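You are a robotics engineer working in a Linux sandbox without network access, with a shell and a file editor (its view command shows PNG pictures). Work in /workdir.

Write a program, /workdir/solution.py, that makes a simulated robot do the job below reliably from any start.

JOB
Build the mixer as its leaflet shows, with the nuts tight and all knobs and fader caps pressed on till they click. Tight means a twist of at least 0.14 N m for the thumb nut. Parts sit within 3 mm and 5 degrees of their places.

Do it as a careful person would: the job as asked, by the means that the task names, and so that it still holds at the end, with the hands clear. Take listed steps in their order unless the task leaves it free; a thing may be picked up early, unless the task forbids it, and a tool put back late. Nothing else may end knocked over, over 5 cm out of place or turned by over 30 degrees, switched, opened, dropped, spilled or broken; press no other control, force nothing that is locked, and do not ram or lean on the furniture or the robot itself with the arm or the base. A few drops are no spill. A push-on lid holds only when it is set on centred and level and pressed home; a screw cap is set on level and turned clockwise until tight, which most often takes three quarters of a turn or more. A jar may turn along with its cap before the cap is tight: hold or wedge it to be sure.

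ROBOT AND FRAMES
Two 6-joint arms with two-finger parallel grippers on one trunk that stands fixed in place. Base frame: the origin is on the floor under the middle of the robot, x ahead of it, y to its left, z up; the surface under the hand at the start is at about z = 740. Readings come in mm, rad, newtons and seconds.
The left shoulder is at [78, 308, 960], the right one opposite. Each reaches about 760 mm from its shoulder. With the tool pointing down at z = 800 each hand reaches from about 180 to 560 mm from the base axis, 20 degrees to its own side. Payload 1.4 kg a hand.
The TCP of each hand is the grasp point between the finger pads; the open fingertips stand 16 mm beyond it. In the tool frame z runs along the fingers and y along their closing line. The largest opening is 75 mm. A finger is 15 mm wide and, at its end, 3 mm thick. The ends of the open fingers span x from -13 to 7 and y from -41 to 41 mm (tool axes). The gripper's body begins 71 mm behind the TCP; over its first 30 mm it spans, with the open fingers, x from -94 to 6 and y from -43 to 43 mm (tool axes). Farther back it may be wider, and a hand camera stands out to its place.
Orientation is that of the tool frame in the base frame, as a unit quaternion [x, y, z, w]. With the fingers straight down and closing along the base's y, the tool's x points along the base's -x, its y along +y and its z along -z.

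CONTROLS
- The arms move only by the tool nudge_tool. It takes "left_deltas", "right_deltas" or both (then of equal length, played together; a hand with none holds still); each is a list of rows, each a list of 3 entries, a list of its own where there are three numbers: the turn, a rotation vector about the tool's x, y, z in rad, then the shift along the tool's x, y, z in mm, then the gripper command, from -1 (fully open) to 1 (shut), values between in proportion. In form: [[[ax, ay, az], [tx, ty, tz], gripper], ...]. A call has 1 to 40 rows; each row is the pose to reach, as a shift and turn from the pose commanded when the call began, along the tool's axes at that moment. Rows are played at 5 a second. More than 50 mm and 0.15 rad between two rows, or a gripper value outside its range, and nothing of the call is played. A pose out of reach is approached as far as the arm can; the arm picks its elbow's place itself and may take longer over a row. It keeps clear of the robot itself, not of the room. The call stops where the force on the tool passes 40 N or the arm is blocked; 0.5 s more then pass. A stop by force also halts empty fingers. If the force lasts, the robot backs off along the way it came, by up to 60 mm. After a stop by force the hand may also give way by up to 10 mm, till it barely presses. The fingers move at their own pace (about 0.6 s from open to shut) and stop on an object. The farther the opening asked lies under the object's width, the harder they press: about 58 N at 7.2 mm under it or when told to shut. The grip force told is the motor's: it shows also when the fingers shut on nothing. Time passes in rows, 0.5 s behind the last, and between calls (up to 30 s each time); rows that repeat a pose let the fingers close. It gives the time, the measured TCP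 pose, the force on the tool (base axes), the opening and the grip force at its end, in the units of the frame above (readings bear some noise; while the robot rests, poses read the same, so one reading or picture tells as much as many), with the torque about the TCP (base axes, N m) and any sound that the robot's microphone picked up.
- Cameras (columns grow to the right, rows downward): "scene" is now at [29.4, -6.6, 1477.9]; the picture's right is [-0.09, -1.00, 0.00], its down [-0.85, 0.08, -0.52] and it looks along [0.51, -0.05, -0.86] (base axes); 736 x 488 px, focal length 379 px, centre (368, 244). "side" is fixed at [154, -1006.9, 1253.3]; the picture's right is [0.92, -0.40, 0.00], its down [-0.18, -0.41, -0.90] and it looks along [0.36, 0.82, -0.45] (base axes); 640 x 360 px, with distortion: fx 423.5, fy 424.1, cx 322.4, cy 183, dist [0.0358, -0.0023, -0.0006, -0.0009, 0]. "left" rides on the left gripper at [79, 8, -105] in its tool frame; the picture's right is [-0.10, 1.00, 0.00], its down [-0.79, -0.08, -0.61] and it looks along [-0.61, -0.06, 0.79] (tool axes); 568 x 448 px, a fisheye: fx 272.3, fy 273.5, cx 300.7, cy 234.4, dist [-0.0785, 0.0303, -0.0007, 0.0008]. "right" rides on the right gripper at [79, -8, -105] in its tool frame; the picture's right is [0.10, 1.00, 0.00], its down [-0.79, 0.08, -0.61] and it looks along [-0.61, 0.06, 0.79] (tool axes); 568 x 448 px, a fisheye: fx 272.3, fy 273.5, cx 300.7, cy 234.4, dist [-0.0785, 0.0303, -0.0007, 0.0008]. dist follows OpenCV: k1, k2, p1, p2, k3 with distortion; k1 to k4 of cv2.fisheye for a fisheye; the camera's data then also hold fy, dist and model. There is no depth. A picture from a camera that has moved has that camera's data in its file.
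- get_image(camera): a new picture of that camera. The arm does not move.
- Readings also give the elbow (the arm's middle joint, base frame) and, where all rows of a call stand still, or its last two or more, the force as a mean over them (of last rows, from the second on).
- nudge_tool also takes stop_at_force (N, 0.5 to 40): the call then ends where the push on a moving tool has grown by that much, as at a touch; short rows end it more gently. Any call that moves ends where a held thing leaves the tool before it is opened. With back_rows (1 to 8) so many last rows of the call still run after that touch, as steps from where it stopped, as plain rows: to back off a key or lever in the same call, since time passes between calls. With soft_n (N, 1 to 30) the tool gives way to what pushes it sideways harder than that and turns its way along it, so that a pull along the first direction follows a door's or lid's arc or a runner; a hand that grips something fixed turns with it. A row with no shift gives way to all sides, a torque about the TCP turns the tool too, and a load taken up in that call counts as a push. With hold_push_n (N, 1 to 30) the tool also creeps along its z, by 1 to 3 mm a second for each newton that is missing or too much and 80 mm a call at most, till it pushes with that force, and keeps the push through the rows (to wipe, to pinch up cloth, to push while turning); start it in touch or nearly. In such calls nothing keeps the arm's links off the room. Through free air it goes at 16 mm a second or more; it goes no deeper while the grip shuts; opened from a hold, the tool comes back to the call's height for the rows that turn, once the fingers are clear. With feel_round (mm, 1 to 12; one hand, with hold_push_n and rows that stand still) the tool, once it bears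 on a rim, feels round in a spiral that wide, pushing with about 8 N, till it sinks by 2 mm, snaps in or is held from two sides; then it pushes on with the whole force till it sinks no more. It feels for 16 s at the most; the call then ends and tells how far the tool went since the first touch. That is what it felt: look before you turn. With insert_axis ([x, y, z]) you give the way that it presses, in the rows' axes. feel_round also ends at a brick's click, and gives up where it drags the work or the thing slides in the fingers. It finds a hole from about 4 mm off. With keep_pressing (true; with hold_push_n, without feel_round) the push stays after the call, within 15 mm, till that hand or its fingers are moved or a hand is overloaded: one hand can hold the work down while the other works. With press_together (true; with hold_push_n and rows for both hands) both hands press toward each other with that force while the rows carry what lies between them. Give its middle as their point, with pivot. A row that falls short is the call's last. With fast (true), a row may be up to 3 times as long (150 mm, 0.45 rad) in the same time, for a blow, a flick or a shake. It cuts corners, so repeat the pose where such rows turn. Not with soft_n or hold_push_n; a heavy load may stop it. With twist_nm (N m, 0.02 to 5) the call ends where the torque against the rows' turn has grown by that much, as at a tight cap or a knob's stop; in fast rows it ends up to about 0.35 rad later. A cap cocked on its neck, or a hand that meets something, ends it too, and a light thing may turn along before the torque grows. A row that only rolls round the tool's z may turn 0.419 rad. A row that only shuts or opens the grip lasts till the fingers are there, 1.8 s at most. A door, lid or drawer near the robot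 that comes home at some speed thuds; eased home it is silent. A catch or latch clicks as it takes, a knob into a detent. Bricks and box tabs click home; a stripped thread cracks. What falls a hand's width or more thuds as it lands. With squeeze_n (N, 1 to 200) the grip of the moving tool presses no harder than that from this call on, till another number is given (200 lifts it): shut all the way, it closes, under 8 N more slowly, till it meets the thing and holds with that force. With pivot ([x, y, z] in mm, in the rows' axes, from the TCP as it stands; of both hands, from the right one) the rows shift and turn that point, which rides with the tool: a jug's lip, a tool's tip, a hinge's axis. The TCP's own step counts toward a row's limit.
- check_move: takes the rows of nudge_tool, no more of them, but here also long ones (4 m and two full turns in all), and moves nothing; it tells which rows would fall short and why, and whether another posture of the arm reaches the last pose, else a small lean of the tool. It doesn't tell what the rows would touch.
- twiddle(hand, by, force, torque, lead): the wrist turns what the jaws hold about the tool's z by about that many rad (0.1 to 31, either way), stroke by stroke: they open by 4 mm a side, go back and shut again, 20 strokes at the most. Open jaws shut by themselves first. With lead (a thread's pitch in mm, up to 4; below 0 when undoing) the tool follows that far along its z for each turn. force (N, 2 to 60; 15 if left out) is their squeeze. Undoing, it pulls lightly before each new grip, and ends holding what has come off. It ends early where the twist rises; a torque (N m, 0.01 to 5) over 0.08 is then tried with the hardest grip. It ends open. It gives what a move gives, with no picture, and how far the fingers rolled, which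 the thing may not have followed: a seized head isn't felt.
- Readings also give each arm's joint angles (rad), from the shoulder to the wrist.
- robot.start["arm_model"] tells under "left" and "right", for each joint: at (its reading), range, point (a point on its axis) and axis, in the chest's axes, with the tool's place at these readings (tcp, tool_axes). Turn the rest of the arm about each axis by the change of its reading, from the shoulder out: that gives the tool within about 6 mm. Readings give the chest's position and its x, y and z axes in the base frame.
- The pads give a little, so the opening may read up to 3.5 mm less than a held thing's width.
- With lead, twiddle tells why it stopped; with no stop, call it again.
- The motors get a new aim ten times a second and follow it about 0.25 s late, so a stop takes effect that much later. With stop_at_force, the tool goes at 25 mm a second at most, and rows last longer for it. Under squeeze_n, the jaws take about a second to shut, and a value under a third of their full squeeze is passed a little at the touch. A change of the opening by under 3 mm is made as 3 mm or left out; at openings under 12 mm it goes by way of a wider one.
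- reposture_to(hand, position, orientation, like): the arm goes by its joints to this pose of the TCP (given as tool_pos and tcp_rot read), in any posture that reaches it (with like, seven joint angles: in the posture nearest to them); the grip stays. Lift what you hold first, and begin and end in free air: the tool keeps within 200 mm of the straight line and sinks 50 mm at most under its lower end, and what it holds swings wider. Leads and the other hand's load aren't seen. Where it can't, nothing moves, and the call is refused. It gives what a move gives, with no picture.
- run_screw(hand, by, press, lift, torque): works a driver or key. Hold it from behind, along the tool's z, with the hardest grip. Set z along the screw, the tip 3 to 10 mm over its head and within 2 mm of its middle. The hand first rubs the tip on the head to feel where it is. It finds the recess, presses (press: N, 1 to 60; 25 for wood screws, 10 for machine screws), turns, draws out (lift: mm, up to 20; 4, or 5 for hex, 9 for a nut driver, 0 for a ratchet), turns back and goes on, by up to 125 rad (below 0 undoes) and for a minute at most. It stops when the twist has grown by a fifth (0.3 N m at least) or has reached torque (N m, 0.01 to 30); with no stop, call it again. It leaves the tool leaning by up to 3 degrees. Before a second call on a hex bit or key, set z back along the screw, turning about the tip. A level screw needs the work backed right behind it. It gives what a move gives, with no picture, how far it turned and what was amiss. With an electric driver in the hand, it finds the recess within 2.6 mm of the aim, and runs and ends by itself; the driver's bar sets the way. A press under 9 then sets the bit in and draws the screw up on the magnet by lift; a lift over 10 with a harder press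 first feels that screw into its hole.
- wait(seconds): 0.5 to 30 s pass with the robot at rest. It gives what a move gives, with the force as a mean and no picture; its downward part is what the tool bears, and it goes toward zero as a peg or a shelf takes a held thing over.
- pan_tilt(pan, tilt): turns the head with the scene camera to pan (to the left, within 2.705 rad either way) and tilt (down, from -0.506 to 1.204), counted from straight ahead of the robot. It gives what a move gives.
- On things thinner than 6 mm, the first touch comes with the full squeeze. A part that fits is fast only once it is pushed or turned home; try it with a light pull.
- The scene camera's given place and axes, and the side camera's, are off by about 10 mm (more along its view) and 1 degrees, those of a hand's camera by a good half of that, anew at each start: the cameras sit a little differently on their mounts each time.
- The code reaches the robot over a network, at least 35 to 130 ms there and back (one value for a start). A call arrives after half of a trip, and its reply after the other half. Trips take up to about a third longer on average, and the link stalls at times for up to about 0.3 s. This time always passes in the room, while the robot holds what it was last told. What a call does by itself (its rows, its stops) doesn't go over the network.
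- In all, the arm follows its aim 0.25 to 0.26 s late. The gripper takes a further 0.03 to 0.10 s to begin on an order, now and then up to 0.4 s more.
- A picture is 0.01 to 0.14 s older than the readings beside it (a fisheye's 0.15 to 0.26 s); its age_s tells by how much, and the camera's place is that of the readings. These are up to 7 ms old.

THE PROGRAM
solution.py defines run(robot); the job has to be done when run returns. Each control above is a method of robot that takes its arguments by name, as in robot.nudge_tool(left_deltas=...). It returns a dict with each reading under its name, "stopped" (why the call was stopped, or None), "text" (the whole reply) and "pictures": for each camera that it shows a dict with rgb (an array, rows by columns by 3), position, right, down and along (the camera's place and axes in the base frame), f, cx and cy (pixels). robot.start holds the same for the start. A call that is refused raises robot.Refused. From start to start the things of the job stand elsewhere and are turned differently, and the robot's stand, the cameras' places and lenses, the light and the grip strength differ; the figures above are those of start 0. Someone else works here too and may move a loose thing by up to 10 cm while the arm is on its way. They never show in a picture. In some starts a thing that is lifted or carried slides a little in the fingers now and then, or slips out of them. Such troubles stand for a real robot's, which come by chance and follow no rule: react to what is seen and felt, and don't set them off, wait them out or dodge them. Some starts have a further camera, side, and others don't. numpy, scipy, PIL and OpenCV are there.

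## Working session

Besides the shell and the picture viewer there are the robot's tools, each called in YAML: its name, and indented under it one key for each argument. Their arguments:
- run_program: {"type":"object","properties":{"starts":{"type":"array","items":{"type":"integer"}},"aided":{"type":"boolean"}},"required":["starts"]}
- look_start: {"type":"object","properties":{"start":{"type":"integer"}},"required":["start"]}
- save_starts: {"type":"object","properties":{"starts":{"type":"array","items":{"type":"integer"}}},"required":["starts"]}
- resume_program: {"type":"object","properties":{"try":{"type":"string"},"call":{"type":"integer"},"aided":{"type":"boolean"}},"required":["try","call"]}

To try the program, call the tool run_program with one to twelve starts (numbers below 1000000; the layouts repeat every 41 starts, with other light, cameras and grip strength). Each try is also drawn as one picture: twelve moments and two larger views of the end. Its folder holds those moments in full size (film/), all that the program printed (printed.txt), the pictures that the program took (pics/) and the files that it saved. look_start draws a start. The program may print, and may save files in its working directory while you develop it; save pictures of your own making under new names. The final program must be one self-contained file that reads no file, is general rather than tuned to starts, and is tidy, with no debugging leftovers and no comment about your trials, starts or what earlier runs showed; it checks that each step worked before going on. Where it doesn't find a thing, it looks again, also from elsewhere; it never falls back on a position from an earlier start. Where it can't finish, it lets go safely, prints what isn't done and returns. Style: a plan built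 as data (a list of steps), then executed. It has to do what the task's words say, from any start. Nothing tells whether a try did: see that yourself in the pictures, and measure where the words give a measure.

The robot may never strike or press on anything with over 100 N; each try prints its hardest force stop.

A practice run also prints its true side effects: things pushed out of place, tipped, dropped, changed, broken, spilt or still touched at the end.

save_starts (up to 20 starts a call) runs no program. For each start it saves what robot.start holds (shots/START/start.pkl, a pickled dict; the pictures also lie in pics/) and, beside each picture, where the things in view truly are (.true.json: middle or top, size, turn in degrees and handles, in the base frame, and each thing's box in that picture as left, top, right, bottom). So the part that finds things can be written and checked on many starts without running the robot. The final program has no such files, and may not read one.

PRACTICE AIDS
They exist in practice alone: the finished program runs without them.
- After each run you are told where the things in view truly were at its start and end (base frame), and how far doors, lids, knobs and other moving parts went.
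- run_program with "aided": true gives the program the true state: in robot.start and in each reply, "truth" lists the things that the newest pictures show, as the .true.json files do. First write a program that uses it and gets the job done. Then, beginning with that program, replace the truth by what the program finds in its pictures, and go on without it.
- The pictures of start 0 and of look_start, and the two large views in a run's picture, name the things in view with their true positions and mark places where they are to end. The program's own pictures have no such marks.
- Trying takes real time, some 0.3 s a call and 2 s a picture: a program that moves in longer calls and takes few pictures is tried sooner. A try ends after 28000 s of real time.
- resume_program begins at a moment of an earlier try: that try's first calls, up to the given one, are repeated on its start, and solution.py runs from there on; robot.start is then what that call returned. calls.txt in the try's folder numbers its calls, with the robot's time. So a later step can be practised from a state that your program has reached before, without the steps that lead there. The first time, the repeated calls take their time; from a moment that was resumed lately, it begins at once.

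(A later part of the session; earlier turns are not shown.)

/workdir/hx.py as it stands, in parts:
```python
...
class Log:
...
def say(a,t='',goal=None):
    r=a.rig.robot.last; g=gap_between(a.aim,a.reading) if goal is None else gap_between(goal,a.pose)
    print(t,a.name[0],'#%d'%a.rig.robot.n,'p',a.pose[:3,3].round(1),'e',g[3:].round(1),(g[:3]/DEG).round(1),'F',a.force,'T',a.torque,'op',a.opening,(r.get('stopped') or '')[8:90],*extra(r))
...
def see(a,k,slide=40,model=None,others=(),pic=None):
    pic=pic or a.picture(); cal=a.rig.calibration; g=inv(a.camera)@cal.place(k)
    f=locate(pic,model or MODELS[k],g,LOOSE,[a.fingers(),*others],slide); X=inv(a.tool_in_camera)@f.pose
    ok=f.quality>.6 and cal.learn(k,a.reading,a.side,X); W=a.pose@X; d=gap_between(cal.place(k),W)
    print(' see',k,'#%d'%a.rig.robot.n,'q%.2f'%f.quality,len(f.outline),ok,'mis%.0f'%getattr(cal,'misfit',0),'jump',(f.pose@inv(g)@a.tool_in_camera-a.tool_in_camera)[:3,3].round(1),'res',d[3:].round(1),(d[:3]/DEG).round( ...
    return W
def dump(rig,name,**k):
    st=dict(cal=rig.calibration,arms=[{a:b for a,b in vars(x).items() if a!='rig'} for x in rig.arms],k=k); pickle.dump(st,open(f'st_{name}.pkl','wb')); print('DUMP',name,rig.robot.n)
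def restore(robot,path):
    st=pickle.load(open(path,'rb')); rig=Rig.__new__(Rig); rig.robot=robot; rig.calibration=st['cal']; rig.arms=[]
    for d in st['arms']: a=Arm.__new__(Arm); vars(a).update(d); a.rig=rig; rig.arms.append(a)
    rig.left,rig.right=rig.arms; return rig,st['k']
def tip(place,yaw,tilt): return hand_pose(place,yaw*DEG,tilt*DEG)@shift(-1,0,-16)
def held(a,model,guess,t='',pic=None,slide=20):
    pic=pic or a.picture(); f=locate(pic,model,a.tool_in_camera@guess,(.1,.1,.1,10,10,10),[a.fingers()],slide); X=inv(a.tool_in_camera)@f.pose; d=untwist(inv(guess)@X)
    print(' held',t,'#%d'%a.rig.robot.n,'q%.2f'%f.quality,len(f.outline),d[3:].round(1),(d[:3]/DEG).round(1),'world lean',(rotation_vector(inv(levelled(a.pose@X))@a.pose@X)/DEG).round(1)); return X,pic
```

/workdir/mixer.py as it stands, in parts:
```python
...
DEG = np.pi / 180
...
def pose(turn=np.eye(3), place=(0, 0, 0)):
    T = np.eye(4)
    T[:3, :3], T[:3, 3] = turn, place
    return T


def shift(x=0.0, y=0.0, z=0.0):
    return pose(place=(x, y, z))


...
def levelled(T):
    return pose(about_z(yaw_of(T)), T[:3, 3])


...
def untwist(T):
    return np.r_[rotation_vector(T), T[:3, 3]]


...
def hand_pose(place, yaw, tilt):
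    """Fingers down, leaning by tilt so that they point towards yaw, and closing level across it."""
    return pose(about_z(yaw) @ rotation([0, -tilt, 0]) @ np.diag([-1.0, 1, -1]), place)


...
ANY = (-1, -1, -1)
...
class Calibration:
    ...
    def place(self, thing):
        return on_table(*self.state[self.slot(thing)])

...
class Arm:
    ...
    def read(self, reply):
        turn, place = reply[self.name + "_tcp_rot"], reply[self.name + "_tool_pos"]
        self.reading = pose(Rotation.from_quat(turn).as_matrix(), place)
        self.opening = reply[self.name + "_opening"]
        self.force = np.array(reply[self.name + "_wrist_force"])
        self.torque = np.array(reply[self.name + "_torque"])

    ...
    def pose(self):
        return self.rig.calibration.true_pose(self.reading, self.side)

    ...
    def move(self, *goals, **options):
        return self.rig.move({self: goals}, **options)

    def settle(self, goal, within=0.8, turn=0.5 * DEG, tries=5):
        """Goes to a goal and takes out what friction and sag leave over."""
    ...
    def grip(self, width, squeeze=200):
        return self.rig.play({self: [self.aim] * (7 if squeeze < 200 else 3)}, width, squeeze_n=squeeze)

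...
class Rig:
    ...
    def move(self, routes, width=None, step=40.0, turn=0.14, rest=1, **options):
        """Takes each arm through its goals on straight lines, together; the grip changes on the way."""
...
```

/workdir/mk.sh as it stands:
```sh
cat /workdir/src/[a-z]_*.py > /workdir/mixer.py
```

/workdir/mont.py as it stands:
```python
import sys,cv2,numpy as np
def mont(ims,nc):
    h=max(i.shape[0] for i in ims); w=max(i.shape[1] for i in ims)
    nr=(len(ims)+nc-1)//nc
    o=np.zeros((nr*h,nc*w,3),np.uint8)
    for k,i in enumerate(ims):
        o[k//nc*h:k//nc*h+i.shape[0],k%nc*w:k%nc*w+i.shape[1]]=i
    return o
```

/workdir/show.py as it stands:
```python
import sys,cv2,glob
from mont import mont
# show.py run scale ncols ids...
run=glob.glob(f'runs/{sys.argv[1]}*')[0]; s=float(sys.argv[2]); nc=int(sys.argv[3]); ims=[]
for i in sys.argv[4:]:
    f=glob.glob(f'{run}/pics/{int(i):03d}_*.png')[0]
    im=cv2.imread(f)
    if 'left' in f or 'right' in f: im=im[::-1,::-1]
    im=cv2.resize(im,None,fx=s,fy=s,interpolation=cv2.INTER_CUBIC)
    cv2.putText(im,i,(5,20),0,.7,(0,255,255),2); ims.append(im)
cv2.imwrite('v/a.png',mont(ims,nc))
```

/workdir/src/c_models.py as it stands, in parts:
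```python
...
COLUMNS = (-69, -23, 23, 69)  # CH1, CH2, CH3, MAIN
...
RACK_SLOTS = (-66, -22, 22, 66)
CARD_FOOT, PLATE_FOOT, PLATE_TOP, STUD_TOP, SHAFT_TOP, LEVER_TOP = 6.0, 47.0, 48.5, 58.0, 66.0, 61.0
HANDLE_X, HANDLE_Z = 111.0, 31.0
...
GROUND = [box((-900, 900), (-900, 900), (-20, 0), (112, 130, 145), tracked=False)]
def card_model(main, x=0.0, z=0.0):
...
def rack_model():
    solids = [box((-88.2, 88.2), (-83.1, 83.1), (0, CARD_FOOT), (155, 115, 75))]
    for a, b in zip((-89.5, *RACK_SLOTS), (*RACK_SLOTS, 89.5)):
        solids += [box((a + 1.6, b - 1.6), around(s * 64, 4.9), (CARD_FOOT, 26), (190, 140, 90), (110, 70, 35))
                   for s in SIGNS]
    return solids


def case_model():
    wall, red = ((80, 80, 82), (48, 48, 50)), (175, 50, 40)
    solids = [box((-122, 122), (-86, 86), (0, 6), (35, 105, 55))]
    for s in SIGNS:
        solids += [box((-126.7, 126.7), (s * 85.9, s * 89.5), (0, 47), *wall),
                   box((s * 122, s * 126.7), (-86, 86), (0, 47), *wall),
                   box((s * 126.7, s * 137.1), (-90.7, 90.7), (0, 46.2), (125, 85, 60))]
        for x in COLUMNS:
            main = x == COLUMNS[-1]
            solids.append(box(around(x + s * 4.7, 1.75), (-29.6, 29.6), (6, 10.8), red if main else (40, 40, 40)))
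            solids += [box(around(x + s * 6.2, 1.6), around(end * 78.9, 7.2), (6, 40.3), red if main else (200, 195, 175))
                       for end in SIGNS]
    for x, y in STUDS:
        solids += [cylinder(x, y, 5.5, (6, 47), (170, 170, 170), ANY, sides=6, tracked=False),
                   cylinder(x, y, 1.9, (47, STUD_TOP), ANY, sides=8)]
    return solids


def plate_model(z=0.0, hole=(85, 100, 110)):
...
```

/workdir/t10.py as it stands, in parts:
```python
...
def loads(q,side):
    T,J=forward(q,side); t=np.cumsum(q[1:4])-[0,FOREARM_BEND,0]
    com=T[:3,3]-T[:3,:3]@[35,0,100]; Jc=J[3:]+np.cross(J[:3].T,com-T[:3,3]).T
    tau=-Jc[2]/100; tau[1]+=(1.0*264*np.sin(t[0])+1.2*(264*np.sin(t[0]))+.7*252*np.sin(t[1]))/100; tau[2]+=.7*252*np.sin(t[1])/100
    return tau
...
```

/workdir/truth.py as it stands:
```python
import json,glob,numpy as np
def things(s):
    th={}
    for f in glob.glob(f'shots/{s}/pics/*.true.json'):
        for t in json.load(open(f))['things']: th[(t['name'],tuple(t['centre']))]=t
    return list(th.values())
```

```bash
cd /workdir; head -52 runs/012_start12/printed.txt | cut -c1-170; grep -o '"extra": \["[^]]*' runs/012_start12/log.jsonl | sort | uniq -c; ls runs/012_start12/pics | grep png | tr '\n' ' '; tail -3 runs/012_start12/calls.txt
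```

```text
 see rack #60 q0.82 1114 True mis8 jump [ 23.2 -11.6 -14.5] res [ 0.7  0.5 -1.4] [ 0.1 -0.3  0. ]
 see rack #65 q0.82 1215 True mis5 jump [ 1.  -0.8  0.3] res [ 0.3  0.8 -0.8] [ 0.3 -0.3  0. ]
at l #67 p [481.8 310.8 784.6] e [-0.2 -0.5  0.3] [ 0.2 -0.1  0.3] F [ 0.4 -0.1  1.3] T [-0.03  0.03  0.  ] op 27.2 
grip l #68 p [481.9 310.9 784.4] e [-0.4  0.8  0.9] [-0.3  0.   0. ] F [-0.2 -0.1  1.6] T [0.   0.07 0.01] op 9.0 
 held  #71 q0.63 202 [-0.2 -2.3 -0.2] [-1.1  0.2  0. ] world lean [-1.   0.6 -0. ]
ease 0.6833637746699579
 see case #73 q0.76 1165 True mis1 jump [0.3 0.9 0.3] res [0.3 0.1 0.5] [0.  0.  0.1]
z44 l #76 p [479.2  60.5 829.2] e [-0.2  0.3 44. ] [ 0.5  0.  -0. ] F [-2.6  3.  -0.7] T [0.   0.01 0.01] op 9.0 
 held  #77 q0.77 203 [ 0.  -1.   0.4] [-0.3 -0.   0. ] world lean [-0.4  0.5 -0. ]
 see case #77 q0.74 1139 True mis1 jump [-1.1  0.4 -0.7] res [-0.4 -0.7  0.4] [ 0.   0.  -0.1]
  card vs slot [-1.77 -0.55 44.21] [-0.47  0.49  0.15]
z20 l #81 p [479.   60.4 803.9] e [-0.9  1.1 19.3] [ 0.3  0.2 -0. ] F [ 1.3 -0.5 -1.2] T [0.04 0.05 0.01] op 9.0 
 held  #82 q0.71 204 [ 0.5 -0.1  0. ] [-0.  -0.8 -0. ] world lean [-0.3 -0.5  0. ]
 see case #82 q0.75 1069 True mis2 jump [ 0.7  0.9 -0.2] res [0.3 0.5 0.7] [-0.   0.   0.1]
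  card vs slot [ 0.56 -1.82 18.77] [-0.26 -0.43 -0.25]
z9 l #86 p [479.9  60.4 793.2] e [-0.9  0.4  8.4] [0.1 0.4 0.1] F [ 0.4 -1.7 -0.6] T [0.03 0.09 0.01] op 9.0 
 held  #87 q0.69 201 [ 0.1  0.8 -0.1] [ 0.4 -0.2  0.1] world lean [-0.1 -0.2 -0. ]
 see case #87 q0.76 1043 True mis4 jump [1.2 0.6 0.3] res [0.8 1.  0.4] [ 0.  -0.1  0.2]
  card vs slot [ 0.49 -0.97  8.14] [-0.19 -0.21  0.06]
z6 l #88 p [479.9  60.4 791.5] e [-0.9  0.   6.6] [-0.   0.2 -0.3] F [-3.6  1.7  1.4] T [0.   0.05 0.03] op 9.0 
z3 l #89 p [479.7  60.5 788.6] e [-1.1  0.1  3.8] [-0.   0.1 -0.3] F [-1.   0.1  0.6] T [0.03 0.12 0.  ] op 9.0 
z0 l #90 p [479.8  60.5 785.7] e [-1.   0.1  0.9] [-0.   0.2 -0.3] F [-3.5  1.6  1.1] T [0.03 0.01 0.04] op 9.0 
z-3 l #91 p [479.8  60.6 784.1] e [-1.   0.2 -0.7] [-0.   0.2 -0.3] F [-2.9  0.   5.1] T [0.15 0.31 0.07] op 9.0 
z-6 l #92 p [479.9  60.7 783.5] e [-0.9  0.3 -1.3] [-0.   0.2 -0.2] F [-2.5 -0.1  9.2] T [0.15 0.56 0.09] op 9.0 
z-9 l #93 p [479.6  60.9 782.5] e [-1.3  0.5 -2.3] [-0.   0.2 -0.2] F [-4.5  1.3 13.2] T [0.13 0.3  0.02] op 9.0 
z-12 l #94 p [479.7  60.9 781.5] e [-1.1  0.5 -3.3] [ 0.1  0.2 -0.3] F [-7.7  3.4 17.1] T [0.02 0.3  0.1 ] op 9.0 
z-15 l #95 p [479.7  61.2 781.2] e [-1.2  0.8 -3.7] [ 0.2  0.2 -0.2] F [-4.9  0.7 20.8] T [0.17 0.36 0.07] op 9.0 
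z-18 l #96 p [479.4  60.8 780.1] e [-1.4  0.4 -4.7] [ 0.3  0.2 -0.2] F [-9.2  4.2 24. ] T [0.12 0.45 0.11] op 9.0 
 held  #97 q0.69 189 [ 0.3 -1.1 -0. ] [-1.  -0.2 -0.2] world lean [-1.2  0.1 -0. ]
 see case #97 q0.73 1019 True mis20 jump [ 1.4 -4.5  1.7] res [ 0.1  1.4 -3.7] [0.2 0.2 0.1]
  card vs slot [ 0.72 -1.61  0.33] [-0.84 -0.12 -0.26]
relax l #98 p [478.7  61.7 784.3] e [-7.3  1.9  1.5] [ 0.6  2.1 -0.4] F [ 0.3 -0.7  8.9] T [0.09 0.48 0.01] op 9.0 
 held  #99 q0.67 190 [ 0.   0.1 -0.2] [-0.4 -0.  -0. ] world lean [-0.6 -0.1  0. ]
 see case #99 q0.73 1013 True mis1 jump [ 0.8 -0.3  0.5] res [ 0.4  0.7 -0.3] [ 0.  -0.1  0. ]
  card vs slot [ 0.71 -1.16  0.22] [-0.64 -0.09 -0.25]
away l #101 p [483.8  59.1 852. ] e [-1.7 -0.3 -0.9] [-0.   0.   0.1] F [ 0.4 -0.3  1.4] T [-0.05  0.05  0.01] op 26.0 
 see rack #104 q0.77 773 True mis3 jump [-0.8 -1.1 -0.4] res [ 0.2 -0.4 -0.9] [ 0.  -0.2 -0.1]
 see rack #108 q0.78 1126 True mis2 jump [ 0.5 -0.9  0.3] res [ 0.3  0.4 -0.8] [ 0.  -0.2  0. ]
at l #110 p [508.7 225.4 782.8] e [-0.5 -0.4  0.1] [-0.   0.1 -0.1] F [-1.2  0.5  0.3] T [-0.04  0.   -0.05] op 26.0 
grip l #111 p [508.8 225.7 782.8] e [0.5 1.2 1.2] [-0.5  0.1 -0. ] F [ 0.  -0.4  2.1] T [-0.03  0.1  -0.03] op 1.1 
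 held  #114 q0.70 183 [-0.6  1.7 -1.3] [0.2 0.1 0.9] world lean [-0.2  0.   0. ]
ease 0.13298032503943502
 see case #116 q0.80 1068 True mis4 jump [-1.6  1.2 -1.3] res [-1.  -1.5  0.4] [-0.1  0.2 -0. ]
z44 l #120 p [489.9 -79.2 831.3] e [ 0.  -1.1 45.9] [-0.1  0.  -0.1] F [-2.1  2.8 -1.3] T [0.   0.01 0.  ] op 1.1 
 held  #121 q0.64 176 [-0.5  0.4 -0.1] [0.1 0.1 0.4] world lean [-0.1 -0.2  0. ]
 see case #121 q0.80 1135 True mis2 jump [-1.3  0.5 -0.8] res [-0.6 -1.1  0.3] [-0.1  0.1 -0. ]
  card vs slot [ 0.83  0.23 45.66] [-0.02 -0.04  0.34]
z20 l #124 p [489.9 -78.3 804.7] e [ 0.3 -0.1 19.4] [-0.2 -0.2  0.4] F [ 1.7 -2.2 -0.2] T [0.03 0.03 0.08] op 1.1 
 held  #125 q0.49 189 [-1.3 -2.9  0.6] [-0.9  2.8 -0.5] world lean [-0.8  2.5 -0. ]
 see case #125 q0.79 1136 True mis7 jump [-2.3 -0.1 -2. ] res [-1.6 -1.9  0.3] [ 0.   0.1 -0.2]
  card vs slot [-2.2  -1.   20.03] [-0.63  2.55  0.13]
z9 l #129 p [490.6 -76.9 793. ] e [-0.2  1.5  8.4] [0.2 0.3 0.1] F [-3.4  3.2 -0.7] T [ 0.03 -0.09  0.23] op 1.1 
     20 "extra": ["taken"
073_left.png 079_left.png 086_left.png 089_left.png 093_left.png 099_left.png 105_left.png 117_left.png 119_left.png 123_left.png 125_left.png 129_left.png 136_left.png 139_left.png 144_left.png 149_left.png 154_left.png 166_left.png 168_left.png 171_left.png 143 169.0 s nudge_tool
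144 170.2 s nudge_tool
145 170.3 s get_image
```

```bash
cd /workdir; python - <<'E'
import json
ks=set()
for l in open('runs/012_start12/log.jsonl'): ks|=set(json.loads(l)['r'])
print(ks)
E
python show.py 012 1.55 2 105 125 144 171
```

```text
{'right_opening', 'left_torque', 'chest axes', 'left_tool_pos', 'left_joint angles', 'right_joint angles', 'right_elbow', 'left_wrist_force', 'taken', 'right_tcp_rot', 'truth', 'left_mean force', 'time', 'extra', 'right_wrist_force', 'head pan, tilt', "left joints allow a turn about the tool's z of", 'left_gripper_force', 'right_mean force', 'arm_model', 'right_tool_pos', 'right_torque', 'chest position', 'left_tcp_rot', 'left_elbow', 'right_gripper_force', 'left_opening', 'stopped'}
```

View /workdir/v/a.png

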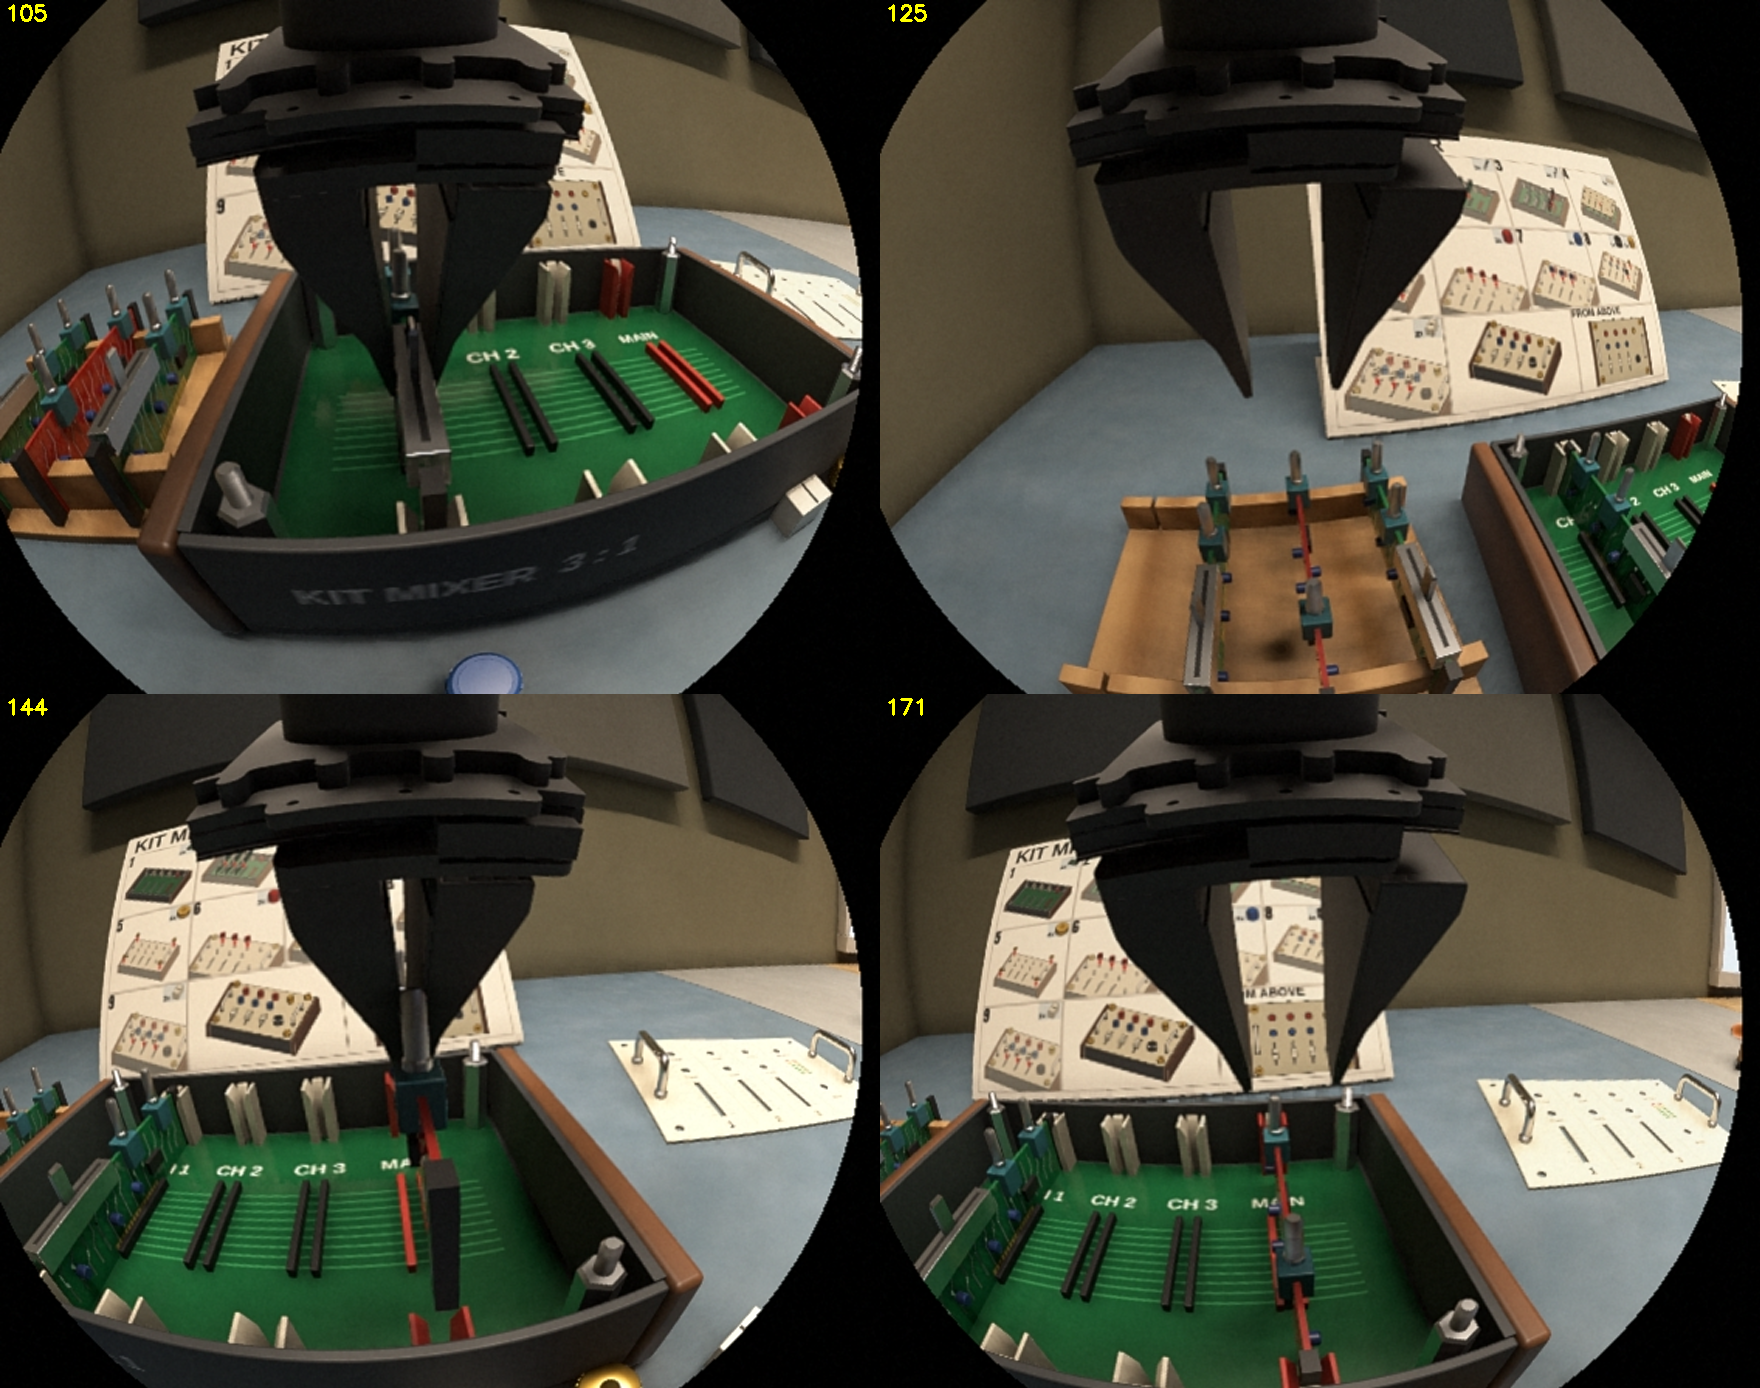

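```bash
cd /workdir; python - <<'E'
s=open('src/c_models.py').read()
s=s.replace("CARD_FOOT, PLATE_FOOT, PLATE_TOP, STUD_TOP, SHAFT_TOP, LEVER_TOP = 6.0, 47.0, 48.5, 58.0, 66.0, 61.0","RACK_FLOOR, CASE_FLOOR, PLATE_FOOT, PLATE_TOP, STUD_TOP, SHAFT_TOP, LEVER_TOP = 6.0, 8.0, 49.0, 50.5, 60.5, 68.0, 63.0")
s=s.replace("(0, CARD_FOOT)","(0, RACK_FLOOR)").replace("(CARD_FOOT, 26)","(RACK_FLOOR, 26)")
s=s.replace("(-86, 86), (0, 6)","(-86, 86), (2, CASE_FLOOR)").replace("(0, 47), *wall","(2, PLATE_FOOT), *wall").replace("(0, 46.2)","(2, 48.2)").replace("(6, 10.8)","(CASE_FLOOR, 12.8)").replace("(6, 40.3)","(CASE_FLOOR, 42.3)").replace("(6, 47), (170","(CASE_FLOOR, PLATE_FOOT), (170").replace("(47, STUD_TOP)","(PLATE_FOOT, STUD_TOP)")
open('src/c_models.py','w').write(s)
E
sh mk.sh; cat > solution.py <<'E'
import sys; sys.path.insert(0,'/workdir')
from hx import *
def run(robot):
    robot=Log(robot); rig,_=restore(robot,'/workdir/runs/012_start12/st_cards.pkl'); L,R=rig.arms; cal=rig.calibration; robot.n=145
    inrack=[1,3]; incase=[0,3]
    for k,slot in((3,2),(1,1)):
        card=card_model(False); H=tip((0,-17,24),90,28)
        M_=rack_model()+[b for i in inrack for b in card_model(False,RACK_SLOTS[i],6)]+GROUND; S=shift(RACK_SLOTS[k],0,6); inrack.remove(k)
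        L.move(shift(z=80)@cal.place('rack')@S@H,width=26); L.settle(shift(z=45)@cal.place('rack')@S@H); W=see(L,'rack',20,M_)
        L.settle(W@S@H); L.grip(0); G=L.pose
        L.move(shift(z=30)@G,step=8); L.move(shift(z=70)@G); X=inv(H)
        S=shift(COLUMNS[slot],0,8); C=case_model()+[b for i in incase for b in card_model(i==3,COLUMNS[i],8)]+GROUND; incase.append(slot); W=cal.place('case')
        L.move(shift(z=68)@W@S@inv(X)); L.settle(shift(z=44)@W@S@inv(X)); W=levelled(see(L,'case',15,C,[(card,L.tool_in_camera@X)]))
        L.settle(shift(z=40)@W@S@inv(X)); L.move(shift(z=0)@W@S@inv(X),step=5); say(L,'z0',W@S@inv(X)); L.move(shift(z=-10)@W@S@inv(X),step=3); say(L,'z-10',W@S@inv(X))
        L.move(W@S@inv(X),step=4); L.grip(26); L.move(shift(z=70)@L.pose)
    C=case_model()+[b for i in range(4) for b in card_model(i==3,COLUMNS[i],8)]+GROUND; see(L,'case',15,C)
    L.move(hand_pose((300,450,950),0,0))
    H=tip((111,-32,7),90,20)
    W=cal.place('case'); R.move(shift(z=120)@W@H,width=30); see(R,'case',30,C); R.move(shift(z=85)@W@H); see(R,'case',30,C)
    W=cal.place('plate'); R.move(shift(z=120)@W@H); R.settle(shift(z=40)@W@H); W=see(R,'plate'); R.settle(W@H); R.grip(0); G=R.pose; X=inv(H)
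    R.move(shift(z=50)@G,step=10); X,_=held(R,plate_model(),X); R.move(shift(z=90)@W@inv(X)); W=cal.place('case'); R.move(shift(z=90)@W@inv(X),step=20)
    dump(rig,'carry',X=X)
    def look():
        nonlocal X,W
        X,pic=held(R,plate_model(hole=ANY),X,slide=5); W=see(R,'case',15,C,[(plate_model(),R.tool_in_camera@X)],pic); d=untwist(inv(W)@R.pose@X); print('  plate vs case',d[3:],d[:3]/DEG); W=levelled(W)
    for z in(85,74,73):
        R.settle(shift(z=z)@W@inv(X),.6,.25*DEG); say(R,'z%d'%z,W@inv(X)); look()
    for z in(68,64,60,56,52,48,44,40):
        R.move(shift(z=z)@W@inv(X),step=4,rest=2); say(R,'z%d'%z,W@inv(X))
        if z in(64,56): look()
    look(); R.grip(30); R.trim*=0; R.move(shift(z=60)@R.pose); held(R,plate_model(hole=ANY),inv(R.pose)@W@shift(z=49)); dump(rig,'plate')
E
```

```text
(no output)
```

resume_program:
  try: "012_start12"
  call: 145
  aided: true

```text
start 12: the program ran to its end; ended at 298 s after 102 calls; force stops 0; side effects: none; picture: runs/013_start12/film.png
truly, at the start (base frame, mm): mixer case middle [557.0, -74.0, 770.0], turned -88.0 degrees; channel card middle [522.0, 289.0, 776.0], turned -85.0 degrees; channel card middle [534.0, 157.0, 776.0], turned -85.0 degrees; channel card middle [526.0, 245.0, 776.0], turned -85.0 degrees; main card middle [530.0, 201.0, 776.0], turned -85.0 degrees; faceplate middle [552.0, -402.0, 758.0], turned -111.0 degrees; thumb nut middle [377.0, 110.0, 746.0], turned -3.0 degrees; thumb nut middle [385.0, 226.0, 746.0], turned 6.0 degrees; thumb nut middle [425.0, -152.0, 746.0], turned 141.0 degrees; thumb nut middle [385.0, -428.0, 746.0], turned -53.0 degrees; red knob middle [328.0, -131.0, 749.0], turned -41.0 degrees; red knob middle [335.0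, 232.0, 749.0], turned -178.0 degrees; red knob middle [344.0, -357.0, 749.0], turned 55.0 degrees; blue knob middle [379.0, 338.0, 749.0], turned 106.0 degrees; blue knob middle [347.0, 56.0, 749.0], turned 17.0 degrees; blue knob middle [391.0, 38.0, 749.0], turned 29.0 degrees
truly, at the end (base frame, mm): mixer case middle [499.0, -31.0, 770.0], turned -94.0 degrees; channel card middle [504.0, 38.0, 778.0], turned -94.0 degrees; channel card middle [498.0, -54.0, 778.0], turned -94.0 degrees; channel card middle [501.0, -8.0, 778.0], turned -94.0 degrees; main card middle [495.0, -101.0, 778.0], turned -94.0 degrees; faceplate middle [499.0, -31.0, 808.0], turned -94.0 degrees; thumb nut middle [377.0, 110.0, 746.0], turned -3.0 degrees; thumb nut middle [385.0, 226.0, 746.0], turned 6.0 degrees; thumb nut middle [393.0, -139.0, 746.0], turned 160.0 degrees; thumb nut middle [385.0, -428.0, 746.0], turned -53.0 degrees; red knob middle [328.0, -131.0, 749.0], turned -41.0 degrees; red knob middle [335.0, 232.0, 749.0], turned -178.0 degrees; red knob middle [344.0, -357.0, 749.0], turned 55.0 degrees; blue knob middle [379.0, 338.0, 749.0], turned 106.0 degrees; blue knob middle [347.0, 56.0, 749.0], turned 17.0 degrees; blue knob middle [391.0, 38.0, 749.0], turned 29.0 degrees
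37 0.32]
z74 r #226 p [ 458.8 -117.5  832.6] e [ 0.5 -0.  73.8] [ 0.1 -0.3  0. ] F [-4.6 -2.1 -4.8] T [-0.33  0.12 -0.01] op 10.1 
 held  #227 q0.95 342 [ 0.1  0.1 -0. ] [ 0.  -0.1 -0.1] world lean [0.3 0.  0. ]
 see case #227 q0.46 203 False mis3 jump [-2.5  2.2 15.2] res [10.9  4.1 -1. ] [ 3.4  2.9 -0.5]
  plate vs case [ -1.56 -17.77  70.71] [ 3.28 -3.41  0.09]
z73 r #232 p [ 473.2 -115.   834. ] e [ 0.3 -0.1 72.7] [-0.  -0.1 -0. ] F [ 1.5  0.1 -3. ] T [-0.37  0.21  0.03] op 10.1 
 held  #233 q0.95 343 [ 0.1  0.2 -0. ] [ 0.  -0.  -0.1] world lean [ 0.1 -0.1  0. ]
 see case #233 q0.63 501 False mis96 jump [ 1.9 -0.1  1.7] res [-2.   1.5 -2.4] [-0.2  2.3 -0.3]
  plate vs case [-2.19 10.38 74.57] [ 2.47  0.21 -0.33]
z68 r #234 p [ 463.6 -116.2  829.4] e [ 3.1  1.4 69.4] [ 0.6 -0.6 -0.3] F [ 3.4  0.3 -3.7] T [-0.27  0.14 -0.04] op 10.1 
z64 r #235 p [ 464.2 -114.9  828. ] e [ 3.7  2.8 68.1] [ 0.8 -0.8 -0.3] F [ 0.6 -0.3 -0.2] T [-0.16  0.11 -0.01] op 10.1 
 held  #236 q0.93 342 [0.  0.1 0.2] [ 0.   0.1 -0.1] world lean [0.8 0.9 0. ]
 see case #236 q0.61 436 False mis128 jump [ 3.1 -1.5  1. ] res [-3.9  2.6 -3.8] [-0.2  2.8 -0.3]
  plate vs case [-1.48  3.14 72.05] [ 3.6   1.17 -0.36]
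z60 r #237 p [ 461.7 -114.8  822.5] e [ 3.1  1.8 63.9] [ 0.9 -1.1 -0.3] F [-0.6 -0.3  0. ] T [-0.36  0.17  0.06] op 10.1 
z56 r #238 p [ 462.2 -115.8  816.7] e [ 3.6  0.7 58.1] [ 0.4 -1.1 -0.3] F [ 0.6  0.5 -2.5] T [-0.32  0.23  0.02] op 10.1 
 held  #239 q0.88 338 [-0.2 -1.1 -0.6] [-1.7  0.1  0.5] world lean [-0.6  0.6  0. ]
 see case #239 q0.56 331 False mis128 jump [ 3.3  1.8 -0.2] res [-8.8  2.7 -3.2] [-0.2  7.5 -0.6]
  plate vs case [-0.72  0.64 59.  ] [6.9  0.8  0.61]
z52 r #240 p [ 461.  -115.8  813.7] e [ 8.5  0.2 54.7] [ 0.1 -1.9  0.2] F [ 5.6  0.5 -3.6] T [-0.33  0.25  0.13] op 10.1 
z48 r #241 p [ 461.2 -115.6  811.7] e [ 8.7  0.5 52.7] [ 0.3 -2.   0.2] F [ 2.5  0.  -0.5] T [-0.27  0.19  0.06] op 10.1 
z44 r #242 p [ 460.9 -115.3  810.5] e [ 8.3  0.8 51.5] [ 0.3 -2.   0.2] F [ 0.9 -1.8  8.2] T [-0.17 -0.06  0.06] op 10.1 
z40 r #243 p [ 460.9 -115.6  809.7] e [ 8.4  0.5 50.7] [ 0.2 -2.   0.1] F [-0.2 -1.8 12. ] T [-0.14 -0.11  0.04] op 10.1 
 held  #244 q0.85 334 [-0.2 -0.8 -0.9] [-2.2  0.2  0.4] world lean [-0.2  0.4  0. ]
 see case #244 q0.56 398 False mis128 jump [ 2.9 -3.1 -0.5] res [-7.   2.9 -4.9] [ 0.3  4.4 -0.3]
  plate vs case [-0.95  2.19 53.62] [4.25 0.18 0.18]
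 held  #247 q0.97 380 [1.4 7.8 5.3] [ 0.2  0.2 -0.1] world lean [ 0.2  0.2 -0. ]
DUMP plate 247
```

```bash
cd /workdir; ls; wc -l src/*.py hx.py dv.py; cat mk.sh; cat src/a_geometry.py
```

```text
__pycache__
cal.pkl
crop.py
dv.py
gs.pkl
gs2.pkl
hx.py
ids.sh
kin.py
lib.py
mdl.py
mixer.py
mk.sh
mont.py
pics
poses.pkl
poses2.pkl
runs
shots
show.py
solution.py
src
start0
t1.py
t10.py
t11.py
t2.py
t3.py
t4.py
t4b.py
t4c.py
t5.py
t6.py
t7.py
t8.py
t9.py
trk.py
truth.py
v
  144 src/a_geometry.py
  256 src/b_vision.py
   82 src/c_models.py
  172 src/d_rig.py
   39 hx.py
   21 dv.py
  714 total
cat /workdir/src/[a-z]_*.py > /workdir/mixer.py
"""Builds the kit mixer: cards, faceplate, thumb nuts, knobs and fader caps.

Lengths are in mm and angles in rad. Poses are 4 x 4 matrices in the robot's base frame unless a
name says otherwise. The hand cameras fit outline models of the parts to their pictures; the same
fits calibrate the arms, and every grasp and fit is steered and checked by them.
"""
import itertools

import cv2
import numpy as np
from numpy.linalg import inv, norm
from scipy.spatial.transform import Rotation

TABLE = 740.0
UP = np.array([0.0, 0.0, 1.0])
DEG = np.pi / 180


class Trouble(Exception):
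    """A step did not work."""


# ---------------------------------------------------------------- geometry

def pose(turn=np.eye(3), place=(0, 0, 0)):
    T = np.eye(4)
    T[:3, :3], T[:3, 3] = turn, place
    return T


def shift(x=0.0, y=0.0, z=0.0):
    return pose(place=(x, y, z))


def rotation(vector):
    return Rotation.from_rotvec(vector).as_matrix()


def rotation_vector(R):
    return Rotation.from_matrix(R[..., :3, :3]).as_rotvec()


def about_z(angle):
    c, s = np.cos(angle), np.sin(angle)
    return np.array([[c, -s, 0], [s, c, 0], [0, 0, 1.0]])


def on_table(x, y, yaw=0.0):
    return pose(about_z(yaw), (x, y, TABLE))


def yaw_of(T):
    return np.arctan2(T[1, 0] - T[0, 1], T[0, 0] + T[1, 1])


def lean_of(T):
    return np.arccos(np.clip(T[2, 2], -1, 1))


def levelled(T):
    return pose(about_z(yaw_of(T)), T[:3, 3])


def wrap(angle, period=2 * np.pi):
    return (angle + period / 2) % period - period / 2


def apply(T, points):
    return np.asarray(points, float) @ T[:3, :3].T + T[:3, 3]


def twist(x):
    return pose(rotation(x[:3]), x[3:])


def untwist(T):
    return np.r_[rotation_vector(T), T[:3, 3]]


def gap_between(A, B):
    """The turn and shift, along the base's axes, that take pose A to pose B."""
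    return np.r_[rotation_vector(B[:3, :3] @ A[:3, :3].T), B[:3, 3] - A[:3, 3]]


def moved(T, gap):
    return pose(rotation(gap[:3]) @ T[:3, :3], T[:3, 3] + gap[3:])


def hand_pose(place, yaw, tilt):
    """Fingers down, leaning by tilt so that they point towards yaw, and closing level across it."""
    return pose(about_z(yaw) @ rotation([0, -tilt, 0]) @ np.diag([-1.0, 1, -1]), place)


# ---------------------------------------------------------------- kinematics

ARM_BASE = np.array([60.0, 300.0, 960.0])
SHOULDER_AHEAD, UPPER_ARM, FOREARM, FOREARM_BEND, WRIST_LINK = 20.0, 264.0, 252.25, 0.2402, 74.0
TCP_FROM_WRIST = np.array([44.0, 0.0, 166.3])
JOINT_LOW = np.array([-2.4, -1.4, 0.75, -1.44, 0.2, -1.93])
JOINT_HIGH = np.array([2.4, 1.9, 2.8, 1.44, 2.94, 1.93])


def forward(q, side):
    """The tool pose at joint angles q and its Jacobian (turn, shift). side: 1 left, -1 right."""
    across = np.array([-np.sin(q[0]), np.cos(q[0]), 0])
    out = np.cross(across, UP)
    pitches = np.cumsum(q[1:4]) - [0, FOREARM_BEND, 0]
    links = np.outer(np.sin(pitches), out) + np.outer(np.cos(pitches), UP)
    base = ARM_BASE * [1, side, 1]
    points = np.cumsum([base, SHOULDER_AHEAD * out, *(links * [[UPPER_ARM], [FOREARM], [WRIST_LINK]]), 0 * UP], 0)
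    hinge = np.cross(across, links[2])
    z = np.cos(q[4]) * across + np.sin(q[4]) * links[2]
    x = np.cos(q[5]) * hinge + np.sin(q[5]) * np.cross(z, hinge)
    R = np.c_[x, np.cross(z, x), z]
    tcp = points[-1] + R @ TCP_FROM_WRIST
    axes = np.array([UP, across, across, across, hinge, z])
    return pose(R, tcp), np.vstack([axes.T, np.cross(axes, tcp - points).T])


def backward(T, side):
    """Joint angles for one tool pose or many; out of reach the elbow's angle falls below its bend."""
    x, z = T[..., :3, 0], T[..., :3, 2]
    wrist = T[..., :3, 3] - T[..., :3, :3] @ TCP_FROM_WRIST - ARM_BASE * [1, side, 1]
    swing = np.arctan2(wrist[..., 1], wrist[..., 0])
    c, s = np.cos(swing), np.sin(swing)
    pitch = np.arctan2(z[..., 0] * c + z[..., 1] * s, z[..., 2]) % (2 * np.pi)
    hinge = np.stack([np.cos(pitch) * c, np.cos(pitch) * s, -np.sin(pitch)], -1)
    roll = np.arctan2((x * np.cross(z, hinge)).sum(-1), (x * hinge).sum(-1))
    out = norm(wrist[..., :2], axis=-1) - SHOULDER_AHEAD - WRIST_LINK * np.sin(pitch)
    up = wrist[..., 2] - WRIST_LINK * np.cos(pitch)
    cosine = (out ** 2 + up ** 2 - UPPER_ARM ** 2 - FOREARM ** 2) / (2 * UPPER_ARM * FOREARM)
    bend = np.arccos(np.clip(cosine, -1, 1))
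    shoulder = np.arctan2(out, up) - np.arctan2(FOREARM * np.sin(bend), UPPER_ARM + FOREARM * np.cos(bend))
    elbow = bend + FOREARM_BEND
    return np.stack([swing, shoulder, elbow - np.maximum(cosine - 1, 0), pitch - shoulder - elbow,
                     np.arccos(np.clip(z[..., 1] * c - z[..., 0] * s, -1, 1)), roll], -1)


def ease(T, side):
    """How far (rad) the joints stay inside their comfortable ranges at a tool pose; below 0 outside."""
    q = backward(np.asarray(T), side)
    return np.minimum(q - JOINT_LOW, JOINT_HIGH - q).min(-1)
```

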